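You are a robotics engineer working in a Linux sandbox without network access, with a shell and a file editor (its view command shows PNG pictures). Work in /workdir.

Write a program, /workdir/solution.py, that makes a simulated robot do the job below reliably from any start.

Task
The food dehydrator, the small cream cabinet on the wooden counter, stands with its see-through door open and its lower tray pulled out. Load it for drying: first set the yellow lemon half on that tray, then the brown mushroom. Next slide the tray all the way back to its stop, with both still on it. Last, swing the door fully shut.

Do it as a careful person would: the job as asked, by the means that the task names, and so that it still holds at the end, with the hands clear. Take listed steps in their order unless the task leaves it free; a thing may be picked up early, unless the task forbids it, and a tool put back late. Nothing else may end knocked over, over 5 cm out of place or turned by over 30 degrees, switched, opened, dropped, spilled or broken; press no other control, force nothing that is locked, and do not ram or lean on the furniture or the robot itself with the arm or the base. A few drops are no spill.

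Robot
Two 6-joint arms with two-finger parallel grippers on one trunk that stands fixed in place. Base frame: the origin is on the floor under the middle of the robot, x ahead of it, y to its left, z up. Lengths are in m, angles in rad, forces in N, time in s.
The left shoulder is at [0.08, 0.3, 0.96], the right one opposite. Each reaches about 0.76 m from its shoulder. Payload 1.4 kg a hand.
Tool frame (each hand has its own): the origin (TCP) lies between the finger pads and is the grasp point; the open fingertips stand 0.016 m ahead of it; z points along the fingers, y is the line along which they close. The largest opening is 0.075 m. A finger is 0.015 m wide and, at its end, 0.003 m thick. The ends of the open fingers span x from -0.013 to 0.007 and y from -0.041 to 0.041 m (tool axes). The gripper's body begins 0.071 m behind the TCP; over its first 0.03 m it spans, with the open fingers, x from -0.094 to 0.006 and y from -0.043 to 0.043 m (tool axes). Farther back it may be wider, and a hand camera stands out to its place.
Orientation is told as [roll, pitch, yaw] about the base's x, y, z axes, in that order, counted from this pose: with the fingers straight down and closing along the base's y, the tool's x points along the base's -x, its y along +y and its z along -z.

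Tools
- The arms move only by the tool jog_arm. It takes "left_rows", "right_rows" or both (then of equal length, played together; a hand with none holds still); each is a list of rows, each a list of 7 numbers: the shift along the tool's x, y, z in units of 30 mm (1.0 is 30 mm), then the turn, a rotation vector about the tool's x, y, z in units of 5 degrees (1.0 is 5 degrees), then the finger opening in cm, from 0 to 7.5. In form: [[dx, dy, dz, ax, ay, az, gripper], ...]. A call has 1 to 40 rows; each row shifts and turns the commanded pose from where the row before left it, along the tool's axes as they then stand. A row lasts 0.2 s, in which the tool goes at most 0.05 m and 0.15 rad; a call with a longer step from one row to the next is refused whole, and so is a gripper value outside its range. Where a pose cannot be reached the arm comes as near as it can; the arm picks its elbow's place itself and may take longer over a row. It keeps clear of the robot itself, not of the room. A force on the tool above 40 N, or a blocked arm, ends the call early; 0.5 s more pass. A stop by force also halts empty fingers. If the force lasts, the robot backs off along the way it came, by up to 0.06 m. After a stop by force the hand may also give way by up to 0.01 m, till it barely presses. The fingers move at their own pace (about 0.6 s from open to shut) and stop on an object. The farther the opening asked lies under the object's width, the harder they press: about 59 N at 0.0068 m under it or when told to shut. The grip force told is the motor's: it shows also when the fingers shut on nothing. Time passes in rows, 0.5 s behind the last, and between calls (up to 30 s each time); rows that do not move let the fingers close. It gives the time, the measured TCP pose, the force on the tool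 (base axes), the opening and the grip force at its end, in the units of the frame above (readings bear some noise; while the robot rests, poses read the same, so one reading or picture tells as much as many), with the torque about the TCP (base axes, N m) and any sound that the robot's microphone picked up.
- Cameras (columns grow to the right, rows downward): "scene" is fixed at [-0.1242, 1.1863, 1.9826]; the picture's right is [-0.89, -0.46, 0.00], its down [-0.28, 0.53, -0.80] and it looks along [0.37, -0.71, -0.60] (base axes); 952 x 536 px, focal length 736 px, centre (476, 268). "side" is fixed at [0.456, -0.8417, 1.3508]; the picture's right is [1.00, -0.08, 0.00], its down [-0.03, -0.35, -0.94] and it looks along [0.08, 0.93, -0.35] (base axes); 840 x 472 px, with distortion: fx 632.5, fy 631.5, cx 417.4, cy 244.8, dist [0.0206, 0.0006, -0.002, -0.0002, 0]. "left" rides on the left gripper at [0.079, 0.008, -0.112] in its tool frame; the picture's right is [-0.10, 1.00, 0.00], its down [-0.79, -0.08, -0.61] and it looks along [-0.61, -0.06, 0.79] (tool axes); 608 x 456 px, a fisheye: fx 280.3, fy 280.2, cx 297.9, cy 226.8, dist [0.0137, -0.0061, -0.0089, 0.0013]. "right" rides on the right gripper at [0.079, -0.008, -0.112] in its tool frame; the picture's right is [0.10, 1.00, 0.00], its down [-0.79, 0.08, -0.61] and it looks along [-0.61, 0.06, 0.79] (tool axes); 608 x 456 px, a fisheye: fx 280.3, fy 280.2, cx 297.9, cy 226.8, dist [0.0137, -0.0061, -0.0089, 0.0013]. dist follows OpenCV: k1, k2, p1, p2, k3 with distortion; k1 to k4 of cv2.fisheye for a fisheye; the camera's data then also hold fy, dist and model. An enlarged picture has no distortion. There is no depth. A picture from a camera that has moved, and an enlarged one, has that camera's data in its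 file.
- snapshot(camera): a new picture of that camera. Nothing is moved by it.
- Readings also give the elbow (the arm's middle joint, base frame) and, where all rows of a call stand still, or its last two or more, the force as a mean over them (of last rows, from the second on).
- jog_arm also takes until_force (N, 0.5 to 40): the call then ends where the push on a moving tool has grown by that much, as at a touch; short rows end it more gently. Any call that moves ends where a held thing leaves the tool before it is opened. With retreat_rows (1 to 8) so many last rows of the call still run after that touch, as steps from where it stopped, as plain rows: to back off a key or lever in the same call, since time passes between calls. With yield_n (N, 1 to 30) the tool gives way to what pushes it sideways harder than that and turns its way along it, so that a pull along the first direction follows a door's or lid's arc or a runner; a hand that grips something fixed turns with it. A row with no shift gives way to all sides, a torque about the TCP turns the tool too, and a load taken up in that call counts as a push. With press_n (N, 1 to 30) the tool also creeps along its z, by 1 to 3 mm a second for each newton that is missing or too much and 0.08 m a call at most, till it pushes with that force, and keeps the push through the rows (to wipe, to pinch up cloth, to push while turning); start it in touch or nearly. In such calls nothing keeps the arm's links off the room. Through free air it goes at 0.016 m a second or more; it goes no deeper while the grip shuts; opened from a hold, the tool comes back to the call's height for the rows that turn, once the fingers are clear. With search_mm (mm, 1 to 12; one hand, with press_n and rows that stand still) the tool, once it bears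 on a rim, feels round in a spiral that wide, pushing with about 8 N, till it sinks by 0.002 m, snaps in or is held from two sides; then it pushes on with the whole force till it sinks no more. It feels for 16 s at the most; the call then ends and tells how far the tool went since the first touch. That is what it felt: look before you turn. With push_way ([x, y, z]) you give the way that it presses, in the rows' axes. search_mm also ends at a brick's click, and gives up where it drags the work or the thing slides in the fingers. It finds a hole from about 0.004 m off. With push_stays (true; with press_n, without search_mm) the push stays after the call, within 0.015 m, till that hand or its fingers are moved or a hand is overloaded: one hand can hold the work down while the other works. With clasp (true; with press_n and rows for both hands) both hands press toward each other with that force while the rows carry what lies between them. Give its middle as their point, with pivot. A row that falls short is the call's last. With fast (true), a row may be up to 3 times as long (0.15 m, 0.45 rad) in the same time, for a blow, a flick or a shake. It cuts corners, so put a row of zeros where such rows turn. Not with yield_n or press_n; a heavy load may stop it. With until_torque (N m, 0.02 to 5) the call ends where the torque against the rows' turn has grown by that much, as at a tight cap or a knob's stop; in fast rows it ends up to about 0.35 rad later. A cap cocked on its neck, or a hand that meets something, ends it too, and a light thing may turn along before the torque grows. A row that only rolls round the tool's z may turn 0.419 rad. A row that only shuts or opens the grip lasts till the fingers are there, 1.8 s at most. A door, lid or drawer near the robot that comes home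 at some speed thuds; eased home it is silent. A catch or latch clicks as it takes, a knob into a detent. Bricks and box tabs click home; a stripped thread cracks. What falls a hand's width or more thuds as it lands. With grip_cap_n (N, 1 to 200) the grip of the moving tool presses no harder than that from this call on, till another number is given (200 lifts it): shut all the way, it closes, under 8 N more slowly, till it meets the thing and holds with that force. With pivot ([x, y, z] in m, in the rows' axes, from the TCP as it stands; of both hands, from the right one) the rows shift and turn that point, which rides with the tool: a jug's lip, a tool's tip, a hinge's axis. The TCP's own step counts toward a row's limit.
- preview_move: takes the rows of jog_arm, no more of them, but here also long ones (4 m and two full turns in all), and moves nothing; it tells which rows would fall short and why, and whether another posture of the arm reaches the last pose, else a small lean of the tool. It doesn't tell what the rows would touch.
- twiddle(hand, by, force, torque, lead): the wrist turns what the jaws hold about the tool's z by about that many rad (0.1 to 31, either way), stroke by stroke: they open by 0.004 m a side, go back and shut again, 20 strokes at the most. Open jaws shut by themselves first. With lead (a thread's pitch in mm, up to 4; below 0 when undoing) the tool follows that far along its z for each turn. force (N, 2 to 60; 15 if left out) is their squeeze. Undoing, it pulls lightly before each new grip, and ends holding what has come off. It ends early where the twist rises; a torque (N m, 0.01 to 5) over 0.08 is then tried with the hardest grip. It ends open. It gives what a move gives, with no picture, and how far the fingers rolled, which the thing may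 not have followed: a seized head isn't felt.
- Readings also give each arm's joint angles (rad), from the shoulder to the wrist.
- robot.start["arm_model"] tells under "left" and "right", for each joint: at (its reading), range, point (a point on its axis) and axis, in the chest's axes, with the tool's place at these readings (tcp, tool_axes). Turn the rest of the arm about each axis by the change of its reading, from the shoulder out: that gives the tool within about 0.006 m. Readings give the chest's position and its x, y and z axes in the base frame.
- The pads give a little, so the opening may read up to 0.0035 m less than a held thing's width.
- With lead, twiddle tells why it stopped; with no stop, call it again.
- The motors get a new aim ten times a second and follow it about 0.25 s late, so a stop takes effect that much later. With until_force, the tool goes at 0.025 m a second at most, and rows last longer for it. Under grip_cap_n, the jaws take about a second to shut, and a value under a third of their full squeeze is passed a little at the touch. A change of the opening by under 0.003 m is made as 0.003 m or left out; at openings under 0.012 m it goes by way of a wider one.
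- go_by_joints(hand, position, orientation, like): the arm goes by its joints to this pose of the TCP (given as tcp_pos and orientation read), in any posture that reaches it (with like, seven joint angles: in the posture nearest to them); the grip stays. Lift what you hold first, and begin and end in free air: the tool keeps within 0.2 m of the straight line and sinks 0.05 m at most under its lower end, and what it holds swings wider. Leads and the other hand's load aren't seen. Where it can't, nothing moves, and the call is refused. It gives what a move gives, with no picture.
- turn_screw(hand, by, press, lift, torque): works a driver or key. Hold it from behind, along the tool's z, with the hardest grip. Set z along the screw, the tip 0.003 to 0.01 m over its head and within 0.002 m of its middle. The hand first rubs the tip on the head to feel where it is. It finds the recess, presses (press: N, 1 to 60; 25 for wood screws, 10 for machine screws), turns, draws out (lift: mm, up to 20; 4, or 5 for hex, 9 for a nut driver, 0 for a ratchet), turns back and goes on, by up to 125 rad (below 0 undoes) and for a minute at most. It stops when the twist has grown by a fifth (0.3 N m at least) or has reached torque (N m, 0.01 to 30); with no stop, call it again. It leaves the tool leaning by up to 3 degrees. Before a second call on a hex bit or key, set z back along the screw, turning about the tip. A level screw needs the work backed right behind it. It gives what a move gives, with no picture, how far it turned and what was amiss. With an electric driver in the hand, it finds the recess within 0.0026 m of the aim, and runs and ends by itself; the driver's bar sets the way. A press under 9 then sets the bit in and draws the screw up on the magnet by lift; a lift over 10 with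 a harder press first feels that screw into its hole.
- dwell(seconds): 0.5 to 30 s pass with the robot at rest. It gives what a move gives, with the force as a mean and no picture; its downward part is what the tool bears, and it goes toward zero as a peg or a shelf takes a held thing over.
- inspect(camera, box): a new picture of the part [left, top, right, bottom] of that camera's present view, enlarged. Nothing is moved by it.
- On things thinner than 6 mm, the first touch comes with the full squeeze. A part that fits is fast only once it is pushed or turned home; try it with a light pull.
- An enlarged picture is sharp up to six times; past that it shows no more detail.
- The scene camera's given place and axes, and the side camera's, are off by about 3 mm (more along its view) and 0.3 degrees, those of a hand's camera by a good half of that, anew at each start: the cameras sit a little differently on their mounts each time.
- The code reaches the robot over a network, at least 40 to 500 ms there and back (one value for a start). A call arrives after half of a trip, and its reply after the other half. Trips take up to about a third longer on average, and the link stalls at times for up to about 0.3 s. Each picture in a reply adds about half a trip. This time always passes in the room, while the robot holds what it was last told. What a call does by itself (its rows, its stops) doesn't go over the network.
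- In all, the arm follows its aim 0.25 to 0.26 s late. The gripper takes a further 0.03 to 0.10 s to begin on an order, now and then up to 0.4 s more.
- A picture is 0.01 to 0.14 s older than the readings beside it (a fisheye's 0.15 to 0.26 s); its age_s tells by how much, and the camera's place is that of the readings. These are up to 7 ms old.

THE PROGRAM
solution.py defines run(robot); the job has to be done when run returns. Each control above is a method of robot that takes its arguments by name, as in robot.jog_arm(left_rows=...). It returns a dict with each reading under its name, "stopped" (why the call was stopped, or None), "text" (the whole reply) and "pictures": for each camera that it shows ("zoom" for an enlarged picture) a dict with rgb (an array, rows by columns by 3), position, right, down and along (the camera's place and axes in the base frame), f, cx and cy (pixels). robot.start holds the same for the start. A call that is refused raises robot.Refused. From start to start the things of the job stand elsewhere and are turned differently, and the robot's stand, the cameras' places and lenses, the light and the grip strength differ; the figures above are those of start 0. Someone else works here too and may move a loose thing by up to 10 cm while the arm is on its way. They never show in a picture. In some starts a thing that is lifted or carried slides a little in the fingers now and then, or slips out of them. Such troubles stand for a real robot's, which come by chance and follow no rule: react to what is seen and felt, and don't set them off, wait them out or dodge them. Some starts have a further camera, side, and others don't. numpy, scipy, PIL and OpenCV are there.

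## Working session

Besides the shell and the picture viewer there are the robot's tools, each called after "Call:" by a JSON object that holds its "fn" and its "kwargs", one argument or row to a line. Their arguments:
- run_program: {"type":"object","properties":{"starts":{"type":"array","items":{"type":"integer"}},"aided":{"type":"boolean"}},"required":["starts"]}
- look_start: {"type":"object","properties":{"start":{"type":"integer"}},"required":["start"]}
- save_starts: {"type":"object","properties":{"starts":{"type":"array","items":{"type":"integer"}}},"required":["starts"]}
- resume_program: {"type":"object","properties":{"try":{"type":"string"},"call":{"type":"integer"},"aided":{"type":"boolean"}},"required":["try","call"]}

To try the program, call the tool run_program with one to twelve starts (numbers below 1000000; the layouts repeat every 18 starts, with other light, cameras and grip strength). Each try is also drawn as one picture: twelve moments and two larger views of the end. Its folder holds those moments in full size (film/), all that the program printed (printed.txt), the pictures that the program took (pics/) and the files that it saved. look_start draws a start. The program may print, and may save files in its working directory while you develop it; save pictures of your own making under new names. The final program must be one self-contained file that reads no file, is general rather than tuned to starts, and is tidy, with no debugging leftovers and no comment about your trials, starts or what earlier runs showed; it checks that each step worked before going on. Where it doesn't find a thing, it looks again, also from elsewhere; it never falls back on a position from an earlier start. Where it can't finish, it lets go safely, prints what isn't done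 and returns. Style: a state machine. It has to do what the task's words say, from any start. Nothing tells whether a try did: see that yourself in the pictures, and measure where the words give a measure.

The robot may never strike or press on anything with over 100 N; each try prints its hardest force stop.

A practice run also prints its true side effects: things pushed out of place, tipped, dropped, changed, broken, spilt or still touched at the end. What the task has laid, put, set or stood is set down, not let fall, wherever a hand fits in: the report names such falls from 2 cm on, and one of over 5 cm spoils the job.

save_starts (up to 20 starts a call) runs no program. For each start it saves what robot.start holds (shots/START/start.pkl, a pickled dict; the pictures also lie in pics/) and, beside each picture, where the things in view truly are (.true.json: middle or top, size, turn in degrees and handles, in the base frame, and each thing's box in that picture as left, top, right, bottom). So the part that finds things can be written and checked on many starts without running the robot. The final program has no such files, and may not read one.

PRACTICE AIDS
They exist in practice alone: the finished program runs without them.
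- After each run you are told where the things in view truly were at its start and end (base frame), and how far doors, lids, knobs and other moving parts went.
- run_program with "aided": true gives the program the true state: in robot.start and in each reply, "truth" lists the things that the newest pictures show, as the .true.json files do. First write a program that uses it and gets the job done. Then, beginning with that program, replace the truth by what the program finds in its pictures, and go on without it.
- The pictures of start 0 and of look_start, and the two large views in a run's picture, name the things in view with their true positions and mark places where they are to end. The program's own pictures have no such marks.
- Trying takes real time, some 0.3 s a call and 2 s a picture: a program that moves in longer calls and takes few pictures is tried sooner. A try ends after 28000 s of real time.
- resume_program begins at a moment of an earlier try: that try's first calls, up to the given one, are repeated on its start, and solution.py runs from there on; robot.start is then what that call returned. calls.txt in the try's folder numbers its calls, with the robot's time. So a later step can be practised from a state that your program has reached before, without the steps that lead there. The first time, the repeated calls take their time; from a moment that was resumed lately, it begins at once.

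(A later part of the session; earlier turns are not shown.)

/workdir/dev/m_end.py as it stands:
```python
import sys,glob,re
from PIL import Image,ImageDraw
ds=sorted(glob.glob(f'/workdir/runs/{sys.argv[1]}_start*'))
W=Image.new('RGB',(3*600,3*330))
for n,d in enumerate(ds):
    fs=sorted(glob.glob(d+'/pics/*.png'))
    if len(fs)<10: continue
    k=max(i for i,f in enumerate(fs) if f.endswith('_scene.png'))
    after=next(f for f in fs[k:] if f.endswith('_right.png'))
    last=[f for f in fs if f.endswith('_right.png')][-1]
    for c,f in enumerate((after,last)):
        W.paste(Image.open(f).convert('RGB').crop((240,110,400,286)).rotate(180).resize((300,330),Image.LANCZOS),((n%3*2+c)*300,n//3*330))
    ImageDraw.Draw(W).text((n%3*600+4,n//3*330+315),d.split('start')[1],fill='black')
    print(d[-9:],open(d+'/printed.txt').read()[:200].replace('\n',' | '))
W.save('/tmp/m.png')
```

View /tmp/m.png

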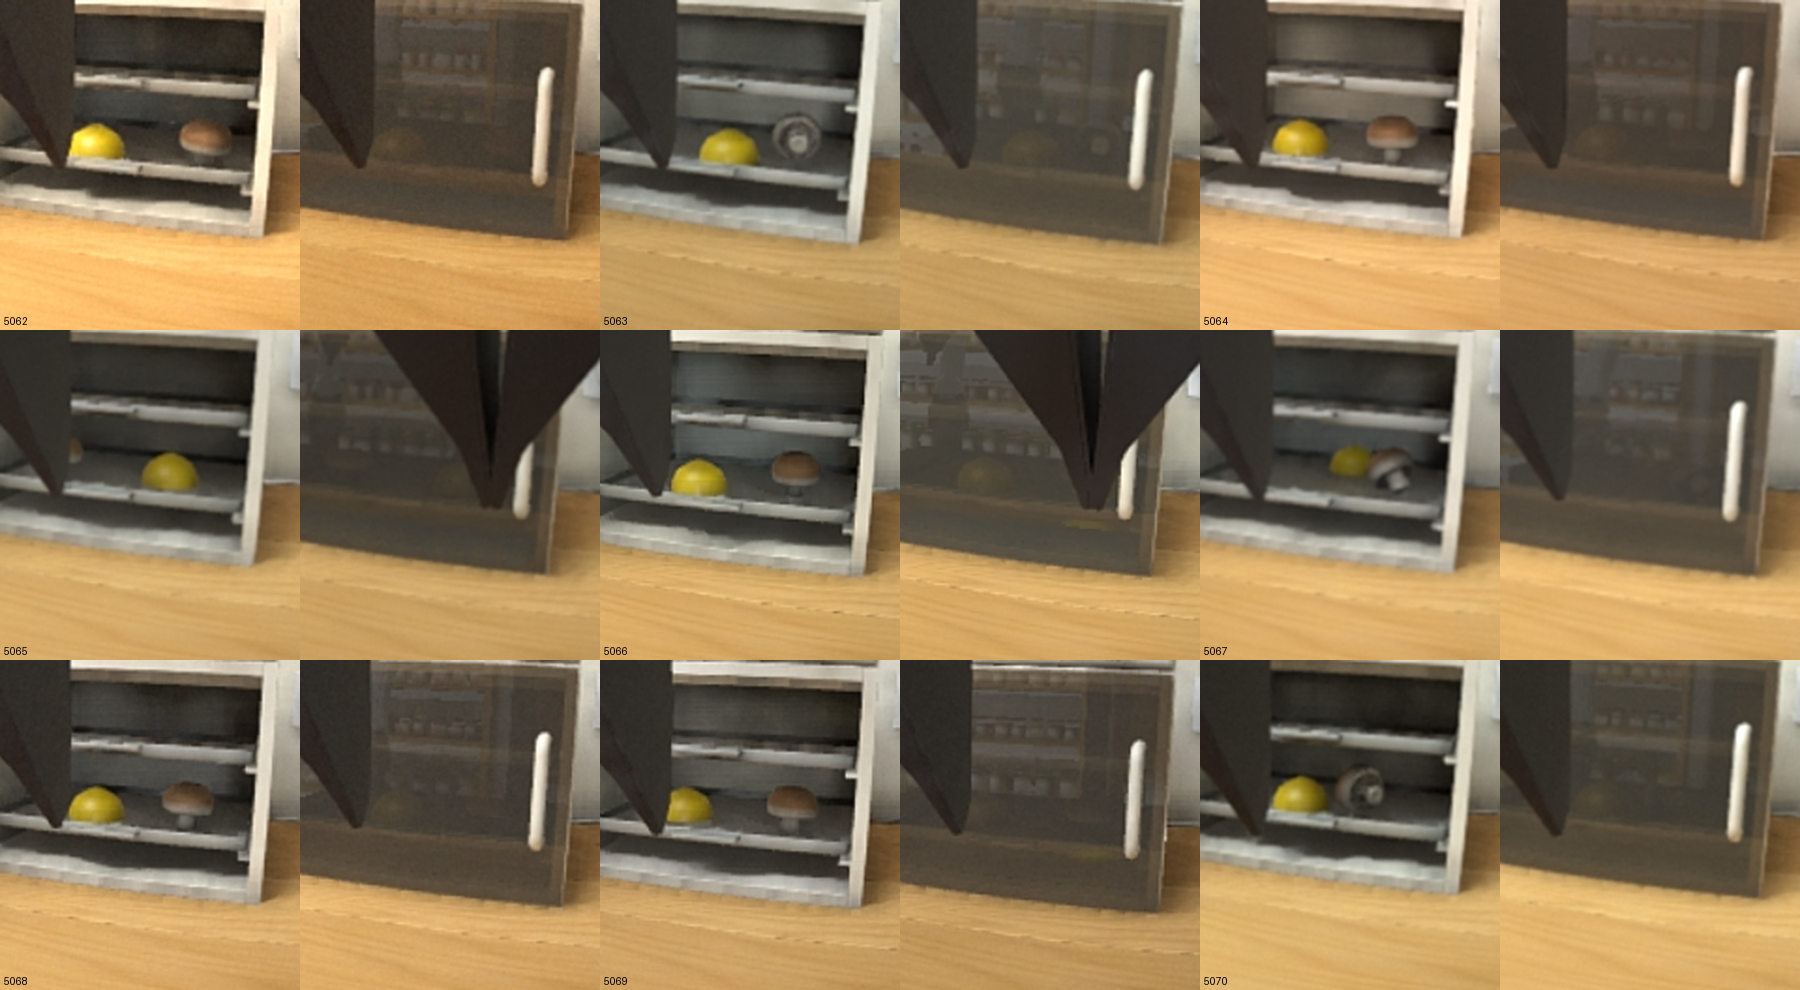

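Call:
{"fn": "run_program", "kwargs": {
  "starts": [5071,5072,5073,5074,5075,5076,5077,5078,5079]
}}

```text
start 5071: the program ran to its end; ended at 271 s after 122 calls; force stops 0; side effects: none; picture: runs/079_start5071/film.png
truly, at the start (base frame, m): lemon half middle [0.608, -0.196, 0.915], turned 4.0 degrees; lower dehydrator tray mesh top [0.64, 0.08, 0.943], turned -90.0 degrees; mushroom middle [0.621, -0.325, 0.922], turned 159.0 degrees; lower dehydrator tray middle [0.637, 0.08, 0.943], slid to 0.16 (shut 0.0, open 0.17); dehydrator door middle [0.526, 0.261, 1.0], turned to 108.0 degrees (shut 0.0, open 110.0); empty ginger ale can middle [0.55, -0.401, 0.944], turned -90.0 degrees; empty lemonade can middle [0.56, -0.486, 0.944], turned -90.0 degrees; tumble dryer start button middle [0.451, 0.465, 0.76], slid to -0.0 (shut 0.0, open 0.002); tumble dryer power button middle [0.451, 0.57, 0.76], slid to -0.0 (shut 0.0, open 0.002); rechargeable battery middle [0.63, -0.616, 0.907], turned -90.0 degrees; rechargeable battery middle [0.642, -0.656, 0.907], turned -81.0 degrees
truly, at the end (base frame, m): lower dehydrator tray middle [0.797, 0.08, 0.943], slid to 0.0 (shut 0.0, open 0.17); dehydrator door middle [0.665, 0.075, 1.0], turned to 0.0 degrees (shut 0.0, open 110.0); dehydrator dial middle [0.659, -0.01, 1.13], turned to 0.0 degrees (shut 0.0, open 180.0); tumble dryer start button middle [0.451, 0.465, 0.76], slid to -0.0 (shut 0.0, open 0.002); empty ginger ale can middle [0.55, -0.401, 0.944], turned -90.0 degrees; upper dehydrator tray middle [0.797, 0.08, 1.018], slid to 0.0 (shut 0.0, open 0.17); food dehydrator middle [0.8, 0.08, 1.03], turned -90.0 degrees; tumble dryer power button middle [0.451, 0.57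, 0.76], slid to -0.0 (shut 0.0, open 0.002)
truly, parts that move: lower dehydrator tray slides from 0 (shut) to 170 (open) mm: 160 at the start, -0 to 160 on the way, 0 at the end; dehydrator door turns from 0 (shut) to 110 (open) degrees: 108 at the start, 0 to 108 on the way, 0 at the end; tumble dryer start button slides from 0 (shut) to 2 (open) mm: -0 at the start, -0 to -0 on the way, -0 at the end; tumble dryer power button slides from 0 (shut) to 2 (open) mm: -0 at the start, -0 to -0 on the way, -0 at the end; dehydrator dial turns from 0 (shut) to 180 (open) degrees: 0 at the start, 0 to 0 on the way, 0 at the end; upper dehydrator tray slides from 0 (shut) to 170 (open) mm: 0 at the start, 0 to 0 on the way, 0 at the end; left charger contact slides from 0 (shut) to 7 (open) mm: -0 at the start, -0 to -0 on the way, -0 at the end; can crusher lever turns from 0 (shut) to 104 (open) degrees: -0 at the start, -0 to -0 on the way, -0 at the end

start 5072: the program ran to its end; ended at 253 s after 109 calls; force stops 0; side effects: none; picture: runs/079_start5072/film.png
truly, at the start (base frame, m): lemon half middle [0.534, -0.305, 0.915], turned -155.0 degrees; lower dehydrator tray mesh top [0.69, 0.03, 0.943], turned -90.0 degrees; mushroom middle [0.653, -0.359, 0.922], turned -173.0 degrees; lower dehydrator tray middle [0.687, 0.03, 0.943], slid to 0.16 (shut 0.0, open 0.17); dehydrator door middle [0.576, 0.211, 1.0], turned to 108.0 degrees (shut 0.0, open 110.0); tumble dryer start button middle [0.501, 0.415, 0.76], slid to -0.0 (shut 0.0, open 0.002); empty ginger ale can middle [0.6, -0.486, 0.944], turned -90.0 degrees; empty lemonade can middle [0.61, -0.571, 0.944], turned -90.0 degrees; tumble dryer power button middle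 [0.501, 0.52, 0.76], slid to -0.0 (shut 0.0, open 0.002); rechargeable battery middle [0.68, -0.701, 0.907], turned -90.0 degrees; rechargeable battery middle [0.692, -0.741, 0.907], turned -81.0 degrees; tumble dryer program dial middle [0.493, 0.675, 0.776], turned to 0.0 degrees (shut 0.0, open 315.0); rechargeable battery middle [0.68, -0.781, 0.907], turned -72.0 degrees
truly, at the end (base frame, m): lower dehydrator tray middle [0.847, 0.03, 0.943], slid to 0.0 (shut 0.0, open 0.17); dehydrator door middle [0.715, 0.025, 1.0], turned to 0.0 degrees (shut 0.0, open 110.0); dehydrator dial middle [0.709, -0.06, 1.13], turned to 0.0 degrees (shut 0.0, open 180.0); tumble dryer start button middle [0.501, 0.415, 0.76], slid to -0.0 (shut 0.0, open 0.002); tumble dryer power button middle [0.501, 0.52, 0.76], slid to -0.0 (shut 0.0, open 0.002); upper dehydrator tray middle [0.847, 0.03, 1.018], slid to 0.0 (shut 0.0, open 0.17); food dehydrator middle [0.85, 0.03, 1.03], turned -90.0 degrees; empty ginger ale can middle [0.6, -0.486, 0.944], turned -90.0 degrees
truly, parts that move: lower dehydrator tray slides from 0 (shut) to 170 (open) mm: 160 at the start, -0 to 160 on the way, 0 at the end; dehydrator door turns from 0 (shut) to 110 (open) degrees: 108 at the start, 0 to 108 on the way, 0 at the end; tumble dryer start button slides from 0 (shut) to 2 (open) mm: -0 at the start, -0 to -0 on the way, -0 at the end; tumble dryer power button slides from 0 (shut) to 2 (open) mm: -0 at the start, -0 to -0 on the way, -0 at the end; tumble dryer program dial turns from 0 (shut) to 315 (open) degrees: 0 at the start, 0 to 0 on the way, 0 at the end; dehydrator dial turns from 0 (shut) to 180 (open) degrees: 0 at the start, 0 to 0 on the way, 0 at the end; charger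 switch turns from -7 (shut) to 7 (open) degrees: -7 at the start, -7 to -7 on the way, -7 at the end; upper dehydrator tray slides from 0 (shut) to 170 (open) mm: 0 at the start, 0 to 0 on the way, 0 at the end

start 5073: the program ran to its end; ended at 352 s after 141 calls; force stops 0; side effects: none; picture: runs/079_start5073/film.png
truly, at the start (base frame, m): lemon half middle [0.683, -0.169, 0.915], turned -145.0 degrees; lower dehydrator tray mesh top [0.69, 0.03, 0.943], turned -90.0 degrees; mushroom middle [0.649, -0.305, 0.922], turned -5.0 degrees; lower dehydrator tray middle [0.687, 0.03, 0.943], slid to 0.16 (shut 0.0, open 0.17); dehydrator door middle [0.576, 0.211, 1.0], turned to 108.0 degrees (shut 0.0, open 110.0); empty ginger ale can middle [0.6, -0.387, 0.944], turned -90.0 degrees; tumble dryer start button middle [0.501, 0.415, 0.76], slid to -0.0 (shut 0.0, open 0.002); empty lemonade can middle [0.61, -0.472, 0.944], turned -90.0 degrees; tumble dryer power button middle [0.501, 0.52, 0.76], slid to -0.0 (shut 0.0, open 0.002); rechargeable battery middle [0.68, -0.602, 0.907], turned -90.0 degrees; tumble dryer program dial middle [0.493, 0.675, 0.776], turned to 0.0 degrees (shut 0.0, open 315.0)
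truly, at the end (base frame, m): lower dehydrator tray middle [0.847, 0.03, 0.943], slid to 0.0 (shut 0.0, open 0.17); dehydrator door middle [0.715, 0.025, 1.0], turned to 0.0 degrees (shut 0.0, open 110.0); dehydrator dial middle [0.709, -0.06, 1.13], turned to 0.0 degrees (shut 0.0, open 180.0); empty ginger ale can middle [0.6, -0.387, 0.944], turned -90.0 degrees; tumble dryer start button middle [0.501, 0.415, 0.76], slid to -0.0 (shut 0.0, open 0.002); upper dehydrator tray middle [0.847, 0.03, 1.018], slid to 0.0 (shut 0.0, open 0.17); empty lemonade can middle [0.61, -0.472, 0.944], turned -90.0 degrees; tumble dryer power button middle [0.501, 0.52, 0.76], slid to -0.0 (shut 0.0, open 0.002); food dehydrator middle [0.85, 0.03, 1.03], turned -90.0 degrees
truly, parts that move: lower dehydrator tray slides from 0 (shut) to 170 (open) mm: 160 at the start, -0 to 160 on the way, 0 at the end; dehydrator door turns from 0 (shut) to 110 (open) degrees: 108 at the start, 0 to 108 on the way, 0 at the end; tumble dryer start button slides from 0 (shut) to 2 (open) mm: -0 at the start, -0 to -0 on the way, -0 at the end; tumble dryer power button slides from 0 (shut) to 2 (open) mm: -0 at the start, -0 to -0 on the way, -0 at the end; tumble dryer program dial turns from 0 (shut) to 315 (open) degrees: 0 at the start, 0 to 0 on the way, 0 at the end; dehydrator dial turns from 0 (shut) to 180 (open) degrees: 0 at the start, 0 to 0 on the way, 0 at the end; upper dehydrator tray slides from 0 (shut) to 170 (open) mm: 0 at the start, 0 to 0 on the way, 0 at the end; clothes peg jaw turns from 0 (shut) to 14 (open) degrees: -0 at the start, -0 to -0 on the way, -0 at the end

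start 5074: the program ran to its end; ended at 257 s after 115 calls; force stops 0; side effects: none; picture: runs/079_start5074/film.png
truly, at the start (base frame, m): lemon half middle [0.594, -0.238, 0.915], turned -14.0 degrees; lower dehydrator tray mesh top [0.74, -0.02, 0.943], turned -90.0 degrees; mushroom middle [0.624, -0.394, 0.922], turned -92.0 degrees; lower dehydrator tray middle [0.737, -0.02, 0.943], slid to 0.16 (shut 0.0, open 0.17); dehydrator door middle [0.626, 0.161, 1.0], turned to 108.0 degrees (shut 0.0, open 110.0); tumble dryer start button middle [0.551, 0.365, 0.76], slid to -0.0 (shut 0.0, open 0.002); tumble dryer power button middle [0.551, 0.47, 0.76], slid to -0.0 (shut 0.0, open 0.002); empty ginger ale can middle [0.65, -0.522, 0.944], turned -90.0 degrees; tumble dryer program dial middle [0.543, 0.625, 0.776], turned to 0.0 degrees (shut 0.0, open 315.0); empty lemonade can middle [0.66, -0.607, 0.944], turned -90.0 degrees
truly, at the end (base frame, m): lower dehydrator tray middle [0.897, -0.02, 0.943], slid to 0.0 (shut 0.0, open 0.17); dehydrator door middle [0.765, -0.025, 1.0], turned to 0.0 degrees (shut 0.0, open 110.0); dehydrator dial middle [0.759, -0.11, 1.13], turned to 0.0 degrees (shut 0.0, open 180.0); tumble dryer start button middle [0.551, 0.365, 0.76], slid to -0.0 (shut 0.0, open 0.002); upper dehydrator tray middle [0.897, -0.02, 1.018], slid to 0.0 (shut 0.0, open 0.17); empty ginger ale can middle [0.65, -0.522, 0.944], turned -90.0 degrees; food dehydrator middle [0.9, -0.02, 1.03], turned -90.0 degrees; tumble dryer power button middle [0.551, 0.47, 0.76], slid to -0.0 (shut 0.0, open 0.002)
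truly, parts that move: lower dehydrator tray slides from 0 (shut) to 170 (open) mm: 160 at the start, -0 to 160 on the way, 0 at the end; dehydrator door turns from 0 (shut) to 110 (open) degrees: 108 at the start, -0 to 108 on the way, 0 at the end; tumble dryer start button slides from 0 (shut) to 2 (open) mm: -0 at the start, -0 to -0 on the way, -0 at the end; tumble dryer power button slides from 0 (shut) to 2 (open) mm: -0 at the start, -0 to -0 on the way, -0 at the end; tumble dryer program dial turns from 0 (shut) to 315 (open) degrees: 0 at the start, 0 to 0 on the way, 0 at the end; dehydrator dial turns from 0 (shut) to 180 (open) degrees: 0 at the start, 0 to 0 on the way, 0 at the end; upper dehydrator tray slides from 0 (shut) to 170 (open) mm: 0 at the start, 0 to 0 on the way, 0 at the end; charger switch turns from -7 (shut) to 7 (open) degrees: -7 at the start, -7 to -7 on the way, -7 at the end

start 5075: the program ran to its end; ended at 757 s after 295 calls; force stops 0; side effects: none; picture: runs/079_start5075/film.png
truly, at the start (base frame, m): lemon half middle [0.64, -0.279, 0.915], turned -176.0 degrees; lower dehydrator tray mesh top [0.69, -0.02, 0.943], turned -90.0 degrees; mushroom middle [0.681, -0.519, 0.922], turned -163.0 degrees; lower dehydrator tray middle [0.687, -0.02, 0.943], slid to 0.16 (shut 0.0, open 0.17); dehydrator door middle [0.576, 0.161, 1.0], turned to 108.0 degrees (shut 0.0, open 110.0); tumble dryer start button middle [0.501, 0.365, 0.76], slid to -0.0 (shut 0.0, open 0.002); tumble dryer power button middle [0.501, 0.47, 0.76], slid to -0.0 (shut 0.0, open 0.002); empty ginger ale can middle [0.6, -0.553, 0.944], turned -90.0 degrees; tumble dryer program dial middle [0.493, 0.625, 0.776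], turned to 0.0 degrees (shut 0.0, open 315.0); empty lemonade can middle [0.61, -0.638, 0.944], turned -90.0 degrees; dehydrator dial middle [0.709, -0.11, 1.13], turned to 0.0 degrees (shut 0.0, open 180.0)
truly, at the end (base frame, m): lower dehydrator tray middle [0.864, -0.017, 0.943], slid to 0.0 (shut 0.0, open 0.17); dehydrator door middle [0.732, -0.028, 1.0], turned to 0.0 degrees (shut 0.0, open 110.0); dehydrator dial middle [0.73, -0.113, 1.13], turned to 0.0 degrees (shut 0.0, open 180.0); tumble dryer start button middle [0.501, 0.365, 0.76], slid to -0.0 (shut 0.0, open 0.002); upper dehydrator tray middle [0.864, -0.017, 1.018], slid to 0.0 (shut 0.0, open 0.17); food dehydrator middle [0.867, -0.017, 1.03], turned -87.0 degrees; empty ginger ale can middle [0.6, -0.553, 0.944], turned -90.0 degrees; tumble dryer power button middle [0.501, 0.47, 0.76], slid to -0.0 (shut 0.0, open 0.002)
truly, parts that move: lower dehydrator tray slides from 0 (shut) to 170 (open) mm: 160 at the start, -0 to 160 on the way, 0 at the end; dehydrator door turns from 0 (shut) to 110 (open) degrees: 108 at the start, 0 to 108.6 on the way, 0 at the end; tumble dryer start button slides from 0 (shut) to 2 (open) mm: -0 at the start, -0 to -0 on the way, -0 at the end; tumble dryer power button slides from 0 (shut) to 2 (open) mm: -0 at the start, -0 to -0 on the way, -0 at the end; tumble dryer program dial turns from 0 (shut) to 315 (open) degrees: 0 at the start, 0 to 0 on the way, 0 at the end; dehydrator dial turns from 0 (shut) to 180 (open) degrees: 0 at the start, 0 to 0 on the way, 0 at the end; upper dehydrator tray slides from 0 (shut) to 170 (open) mm: 0 at the start, 0 to 0 on the way, 0 at the end; clothes peg jaw turns from 0 (shut) to 14 (open) degrees: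 -0 at the start, -0 to -0 on the way, -0 at the end

start 5076: the program ran to its end; ended at 285 s after 128 calls; force stops 0; side effects: none; picture: runs/079_start5076/film.png
truly, at the start (base frame, m): lemon half middle [0.588, -0.134, 0.915], turned -30.0 degrees; lower dehydrator tray mesh top [0.69, 0.03, 0.943], turned -90.0 degrees; mushroom middle [0.684, -0.282, 0.922], turned -33.0 degrees; lower dehydrator tray middle [0.687, 0.03, 0.943], slid to 0.16 (shut 0.0, open 0.17); dehydrator door middle [0.576, 0.211, 1.0], turned to 108.0 degrees (shut 0.0, open 110.0); empty ginger ale can middle [0.6, -0.396, 0.944], turned -90.0 degrees; tumble dryer start button middle [0.501, 0.415, 0.76], slid to -0.0 (shut 0.0, open 0.002); empty lemonade can middle [0.61, -0.481, 0.944], turned -90.0 degrees; tumble dryer power button middle [0.501, 0.52, 0.76], slid to -0.0 (shut 0.0, open 0.002); rechargeable battery middle [0.68, -0.611, 0.907], turned -90.0 degrees; tumble dryer program dial middle [0.493, 0.675, 0.776], turned to 0.0 degrees (shut 0.0, open 315.0)
truly, at the end (base frame, m): lower dehydrator tray middle [0.847, 0.03, 0.943], slid to 0.0 (shut 0.0, open 0.17); dehydrator door middle [0.715, 0.025, 1.0], turned to 0.0 degrees (shut 0.0, open 110.0); dehydrator dial middle [0.709, -0.06, 1.13], turned to 0.0 degrees (shut 0.0, open 180.0); empty ginger ale can middle [0.6, -0.396, 0.944], turned -90.0 degrees; tumble dryer start button middle [0.501, 0.415, 0.76], slid to -0.0 (shut 0.0, open 0.002); upper dehydrator tray middle [0.847, 0.03, 1.018], slid to 0.0 (shut 0.0, open 0.17); tumble dryer power button middle [0.501, 0.52, 0.76], slid to -0.0 (shut 0.0, open 0.002); food dehydrator middle [0.85, 0.03, 1.03], turned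 -90.0 degrees; empty lemonade can middle [0.61, -0.481, 0.944], turned -90.0 degrees
truly, parts that move: lower dehydrator tray slides from 0 (shut) to 170 (open) mm: 160 at the start, -0 to 160 on the way, 0 at the end; dehydrator door turns from 0 (shut) to 110 (open) degrees: 108 at the start, -0 to 108 on the way, 0 at the end; tumble dryer start button slides from 0 (shut) to 2 (open) mm: -0 at the start, -0 to -0 on the way, -0 at the end; tumble dryer power button slides from 0 (shut) to 2 (open) mm: -0 at the start, -0 to -0 on the way, -0 at the end; tumble dryer program dial turns from 0 (shut) to 315 (open) degrees: 0 at the start, 0 to 0 on the way, 0 at the end; dehydrator dial turns from 0 (shut) to 180 (open) degrees: 0 at the start, 0 to 0 on the way, 0 at the end; upper dehydrator tray slides from 0 (shut) to 170 (open) mm: 0 at the start, 0 to 0 on the way, 0 at the end; clothes peg jaw turns from 0 (shut) to 14 (open) degrees: -0 at the start, -0 to -0 on the way, -0 at the end

start 5077: the program ran to its end; ended at 392 s after 216 calls; force stops 0; side effects: none; picture: runs/079_start5077/film.png
truly, at the start (base frame, m): lemon half middle [0.698, -0.176, 0.915], turned 33.0 degrees; lower dehydrator tray mesh top [0.74, -0.02, 0.943], turned -90.0 degrees; mushroom middle [0.59, -0.198, 0.922], turned 121.0 degrees; lower dehydrator tray middle [0.737, -0.02, 0.943], slid to 0.16 (shut 0.0, open 0.17); dehydrator door middle [0.626, 0.161, 1.0], turned to 108.0 degrees (shut 0.0, open 110.0); tumble dryer start button middle [0.551, 0.365, 0.76], slid to -0.0 (shut 0.0, open 0.002); tumble dryer power button middle [0.551, 0.47, 0.76], slid to -0.0 (shut 0.0, open 0.002); empty ginger ale can middle [0.65, -0.343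, 0.944], turned -90.0 degrees; empty lemonade can middle [0.66, -0.428, 0.944], turned -90.0 degrees; tumble dryer program dial middle [0.543, 0.625, 0.776], turned to 0.0 degrees (shut 0.0, open 315.0); rechargeable battery middle [0.73, -0.558, 0.907], turned -90.0 degrees
truly, at the end (base frame, m): mushroom middle [0.818, -0.096, 0.964], turned 116.0 degrees; lower dehydrator tray middle [0.897, -0.02, 0.943], slid to 0.0 (shut 0.0, open 0.17); dehydrator door middle [0.764, -0.025, 1.0], turned to 0.0 degrees (shut 0.0, open 110.0); empty ginger ale can middle [0.65, -0.343, 0.944], turned -90.0 degrees; dehydrator dial middle [0.759, -0.11, 1.13], turned to 0.0 degrees (shut 0.0, open 180.0); empty lemonade can middle [0.66, -0.428, 0.944], turned -90.0 degrees; tumble dryer start button middle [0.551, 0.365, 0.76], slid to -0.0 (shut 0.0, open 0.002); upper dehydrator tray middle [0.897, -0.02, 1.018], slid to 0.0 (shut 0.0, open 0.17); tumble dryer power button middle [0.551, 0.47, 0.76], slid to -0.0 (shut 0.0, open 0.002); food dehydrator middle [0.9, -0.02, 1.03], turned -90.0 degrees
truly, parts that move: lower dehydrator tray slides from 0 (shut) to 170 (open) mm: 160 at the start, -0 to 160 on the way, 0 at the end; dehydrator door turns from 0 (shut) to 110 (open) degrees: 108 at the start, 0 to 108 on the way, 0 at the end; tumble dryer start button slides from 0 (shut) to 2 (open) mm: -0 at the start, -0 to -0 on the way, -0 at the end; tumble dryer power button slides from 0 (shut) to 2 (open) mm: -0 at the start, -0 to -0 on the way, -0 at the end; tumble dryer program dial turns from 0 (shut) to 315 (open) degrees: 0 at the start, 0 to 0 on the way, 0 at the end; dehydrator dial turns from 0 (shut) to 180 (open) degrees: 0 at the start, 0 to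 0 on the way, 0 at the end; upper dehydrator tray slides from 0 (shut) to 170 (open) mm: 0 at the start, 0 to 0 on the way, 0 at the end; clothes peg jaw turns from 0 (shut) to 14 (open) degrees: -0 at the start, -0 to -0 on the way, -0 at the end

start 5078: the program ran to its end; ended at 248 s after 112 calls; force stops 0; side effects: none; picture: runs/079_start5078/film.png
truly, at the start (base frame, m): lemon half middle [0.646, -0.318, 0.915], turned 23.0 degrees; lower dehydrator tray mesh top [0.69, 0.03, 0.943], turned -90.0 degrees; mushroom middle [0.523, -0.403, 0.922], turned 171.0 degrees; lower dehydrator tray middle [0.687, 0.03, 0.943], slid to 0.16 (shut 0.0, open 0.17); dehydrator door middle [0.576, 0.211, 1.0], turned to 108.0 degrees (shut 0.0, open 110.0); tumble dryer start button middle [0.501, 0.415, 0.76], slid to -0.0 (shut 0.0, open 0.002); empty ginger ale can middle [0.6, -0.475, 0.944], turned -90.0 degrees; tumble dryer power button middle [0.501, 0.52, 0.76], slid to -0.0 (shut 0.0, open 0.002); empty lemonade can middle [0.61, -0.56, 0.944], turned -90.0 degrees; tumble dryer program dial middle [0.493, 0.675, 0.776], turned to 0.0 degrees (shut 0.0, open 315.0)
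truly, at the end (base frame, m): mushroom middle [0.762, -0.031, 0.967], turned -140.0 degrees; lower dehydrator tray middle [0.847, 0.03, 0.943], slid to 0.0 (shut 0.0, open 0.17); dehydrator door middle [0.715, 0.025, 1.0], turned to 0.0 degrees (shut 0.0, open 110.0); dehydrator dial middle [0.709, -0.06, 1.13], turned to 0.0 degrees (shut 0.0, open 180.0); tumble dryer start button middle [0.501, 0.415, 0.76], slid to -0.0 (shut 0.0, open 0.002); upper dehydrator tray middle [0.847, 0.03, 1.018], slid to 0.0 (shut 0.0, open 0.17); empty ginger ale can middle [0.6, -0.475, 0.944], turned -90.0 degrees; tumble dryer power button middle [0.501, 0.52, 0.76], slid to -0.0 (shut 0.0, open 0.002); food dehydrator middle [0.85, 0.03, 1.03], turned -90.0 degrees
truly, parts that move: lower dehydrator tray slides from 0 (shut) to 170 (open) mm: 160 at the start, -0 to 160 on the way, 0 at the end; dehydrator door turns from 0 (shut) to 110 (open) degrees: 108 at the start, 0 to 108 on the way, 0 at the end; tumble dryer start button slides from 0 (shut) to 2 (open) mm: -0 at the start, -0 to -0 on the way, -0 at the end; tumble dryer power button slides from 0 (shut) to 2 (open) mm: -0 at the start, -0 to -0 on the way, -0 at the end; tumble dryer program dial turns from 0 (shut) to 315 (open) degrees: 0 at the start, 0 to 0 on the way, 0 at the end; dehydrator dial turns from 0 (shut) to 180 (open) degrees: 0 at the start, 0 to 0 on the way, 0 at the end; charger switch turns from -7 (shut) to 7 (open) degrees: -7 at the start, -7 to -7 on the way, -7 at the end; left charger contact slides from 0 (shut) to 7 (open) mm: -0 at the start, -0 to -0 on the way, -0 at the end

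start 5079: the program ran to its end; ended at 314 s after 117 calls; force stops 0; side effects: none; picture: runs/079_start5079/film.png
truly, at the start (base frame, m): lemon half middle [0.551, -0.16, 0.915], turned -25.0 degrees; lower dehydrator tray mesh top [0.69, -0.02, 0.943], turned -90.0 degrees; mushroom middle [0.526, -0.287, 0.922], turned 159.0 degrees; lower dehydrator tray middle [0.687, -0.02, 0.943], slid to 0.16 (shut 0.0, open 0.17); dehydrator door middle [0.576, 0.161, 1.0], turned to 108.0 degrees (shut 0.0, open 110.0); tumble dryer start button middle [0.501, 0.365, 0.76], slid to -0.0 (shut 0.0, open 0.002); empty ginger ale can middle [0.6, -0.347, 0.944], turned -90.0 degrees; tumble dryer power button middle [0.501, 0.47, 0.76], slid to -0.0 (shut 0.0, open 0.002); empty lemonade can middle [0.61, -0.432, 0.944], turned -90.0 degrees; tumble dryer program dial middle [0.493, 0.625, 0.776], turned to 0.0 degrees (shut 0.0, open 315.0); rechargeable battery middle [0.68, -0.562, 0.907], turned -90.0 degrees; rechargeable battery middle [0.692, -0.602, 0.907], turned -81.0 degrees; dehydrator dial middle [0.709, -0.11, 1.13], turned to 0.0 degrees (shut 0.0, open 180.0); rechargeable battery middle [0.68, -0.642, 0.907], turned -72.0 degrees
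truly, at the end (base frame, m): lower dehydrator tray middle [0.847, -0.02, 0.943], slid to 0.0 (shut 0.0, open 0.17); dehydrator door middle [0.714, -0.025, 1.0], turned to 0.0 degrees (shut 0.0, open 110.0); empty ginger ale can middle [0.6, -0.347, 0.944], turned -90.0 degrees; dehydrator dial middle [0.709, -0.11, 1.13], turned to 0.0 degrees (shut 0.0, open 180.0); empty lemonade can middle [0.61, -0.432, 0.944], turned -90.0 degrees; tumble dryer start button middle [0.501, 0.365, 0.76], slid to -0.0 (shut 0.0, open 0.002); upper dehydrator tray middle [0.847, -0.02, 1.018], slid to 0.0 (shut 0.0, open 0.17); tumble dryer power button middle [0.501, 0.47, 0.76], slid to -0.0 (shut 0.0, open 0.002); food dehydrator middle [0.85, -0.02, 1.03], turned -90.0 degrees
truly, parts that move: lower dehydrator tray slides from 0 (shut) to 170 (open) mm: 160 at the start, -0 to 160 on the way, 0 at the end; dehydrator door turns from 0 (shut) to 110 (open) degrees: 108 at the start, 0 to 108 on the way, 0 at the end; tumble dryer start button slides from 0 (shut) to 2 (open) mm: -0 at the start, -0 to -0 on the way, -0 at the end; tumble dryer power button slides from 0 (shut) to 2 (open) mm: -0 at the start, -0 to -0 on the way, -0 at the end; tumble dryer program dial turns from 0 (shut) to 315 (open) degrees: 0 at the start, 0 to 0 on the way, 0 at the end; dehydrator dial turns from 0 (shut) to 180 (open) degrees: 0 at the start, 0 to 0 on the way, 0 at the end; upper dehydrator tray slides from 0 (shut) to 170 (open) mm: 0 at the start, 0 to 0 on the way, 0 at the end; clothes peg jaw turns from 0 (shut) to 14 (open) degrees: -0 at the start, -0 to -0 on the way, -0 at the end
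```

```bash
cd /workdir/dev; python3 m_end.py 079; cp /tmp/m.png /tmp/m079.png; awk '{printf "%s:%s%s ", $1, $2, substr($4,1,1)} END{print ""}' ../runs/079_start5075/calls.txt | fold -w 200
```

```text
start5071 
start5072 
start5073 
start5074 
start5075 
start5076 
start5077 
start5078 
start5079 
1:0.1s 2:0.6s 3:2.5i 4:2.8i 5:8.6j 6:8.8s 7:9.6i 8:10.0i 9:17.3j 10:21.4j 11:21.7s 12:23.5j 13:25.6j 14:27.1j 15:28.6j 16:28.9s 17:31.2j 18:32.6j 19:33.9j 20:36.4j 21:36.7s 22:46.6j 23:46.9s 24:48.8j 
25:50.2j 26:51.5j 27:52.9j 28:55.6j 29:56.8j 30:62.4j 31:62.7s 32:63.4i 33:63.8i 34:71.3j 35:76.9j 36:77.2s 37:78.9j 38:81.0j 39:82.6j 40:84.2j 41:84.4s 42:85.9j 43:87.1j 44:88.2j 45:89.5j 46:90.8j 47
:91.9j 48:93.3j 49:94.4j 50:95.5j 51:97.9j 52:98.1s 53:109.8j 54:111.2j 55:111.4s 56:113.2j 57:114.6j 58:116.1j 59:117.4j 60:120.0j 61:124.9j 62:125.1s 63:125.9i 64:126.2i 65:131.5j 66:137.8j 67:138.0
s 68:140.2j 69:141.7j 70:150.5j 71:156.2j 72:158.2j 73:163.3j 74:169.3j 75:171.7j 76:173.6j 77:175.6j 78:177.5j 79:179.7j 80:181.2j 81:188.7j 82:188.9s 83:189.3s 84:189.7i 85:190.0i 86:190.6s 87:191.2
i 88:191.6i 89:196.8j 90:203.5j 91:203.7s 92:205.9j 93:207.5j 94:216.3j 95:222.0j 96:224.0j 97:226.4j 98:228.7j 99:231.1j 100:233.4j 101:235.6j 102:237.2j 103:244.6j 104:244.8s 105:245.2s 106:245.6i 1
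07:245.9i 108:246.7s 109:247.5i 110:247.8i 111:253.6j 112:260.0j 113:260.3s 114:262.8j 115:264.3j 116:273.1j 117:278.8j 118:280.8j 119:283.1j 120:285.9j 121:288.6j 122:291.4j 123:293.5j 124:294.8j 125
:296.3j 126:303.4j 127:303.6s 128:304.0s 129:304.4i 130:304.8i 131:305.5s 132:306.2i 133:306.6i 134:312.4j 135:319.2j 136:320.3j 137:320.5s 138:322.8j 139:324.3j 140:333.1j 141:339.0j 142:340.9j 143:3
43.3j 144:346.4j 145:349.6j 146:351.7j 147:353.2j 148:361.4j 149:361.6s 150:361.9s 151:362.4i 152:362.7i 153:363.3s 154:364.2i 155:364.6i 156:370.5j 157:376.9j 158:377.1s 159:379.3j 160:380.8j 161:389
.6j 162:395.6j 163:397.5j 164:399.9j 165:403.4j 166:407.0j 167:409.1j 168:410.2j 169:411.8j 170:418.4j 171:418.7s 172:419.1s 173:419.4i 174:419.8i 175:420.3s 176:421.0i 177:421.3i 178:426.4j 179:433.0
j 180:433.3s 181:435.5j 182:437.1j 183:445.9j 184:451.6j 185:453.6j 186:455.9j 187:459.8j 188:463.9j 189:466.0j 190:467.5j 191:475.6j 192:475.9s 193:476.2s 194:476.6i 195:476.9i 196:477.5s 197:478.2i 
198:478.6i 199:483.7j 200:490.2j 201:490.4s 202:492.6j 203:494.2j 204:503.0j 205:508.8j 206:510.7j 207:513.0j 208:517.4j 209:521.8j 210:523.9j 211:525.4j 212:532.9j 213:533.1s 214:533.5s 215:533.9i 21
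6:534.2i 217:534.9s 218:535.6i 219:536.1i 220:541.7j 221:548.2j 222:549.4j 223:549.6s 224:551.8j 225:553.3j 226:562.1j 227:567.8j 228:569.8j 229:572.1j 230:576.8j 231:581.6j 232:583.7j 233:585.3j 234:
592.6j 235:592.8s 236:593.2s 237:593.6i 238:593.9i 239:594.6s 240:595.3i 241:595.7i 242:601.8j 243:608.4j 244:608.6s 245:611.2j 246:612.8j 247:621.5j 248:627.5j 249:629.5j 250:631.8j 251:636.9j 252:64
2.1j 253:647.3j 254:652.4j 255:654.6j 256:655.7j 257:657.4j 258:665.0j 259:665.3s 260:665.6s 261:667.8i 262:668.1i 263:672.0j 264:672.3s 265:673.2i 266:673.5i 267:685.2j 268:692.9j 269:693.1s 270:701.
1j 271:702.9j 272:708.0j 273:708.3s 274:709.2s 275:710.0i 276:710.4i 277:717.6j 278:722.7j 279:722.9s 280:726.9j 281:728.6j 282:731.0j 283:733.4j 284:735.7j 285:738.0j 286:740.4j 287:742.8j 288:745.1j
 289:747.5j 290:749.2j 291:754.1j 292:754.3s 293:755.4s 294:756.3i 295:756.7i 
```

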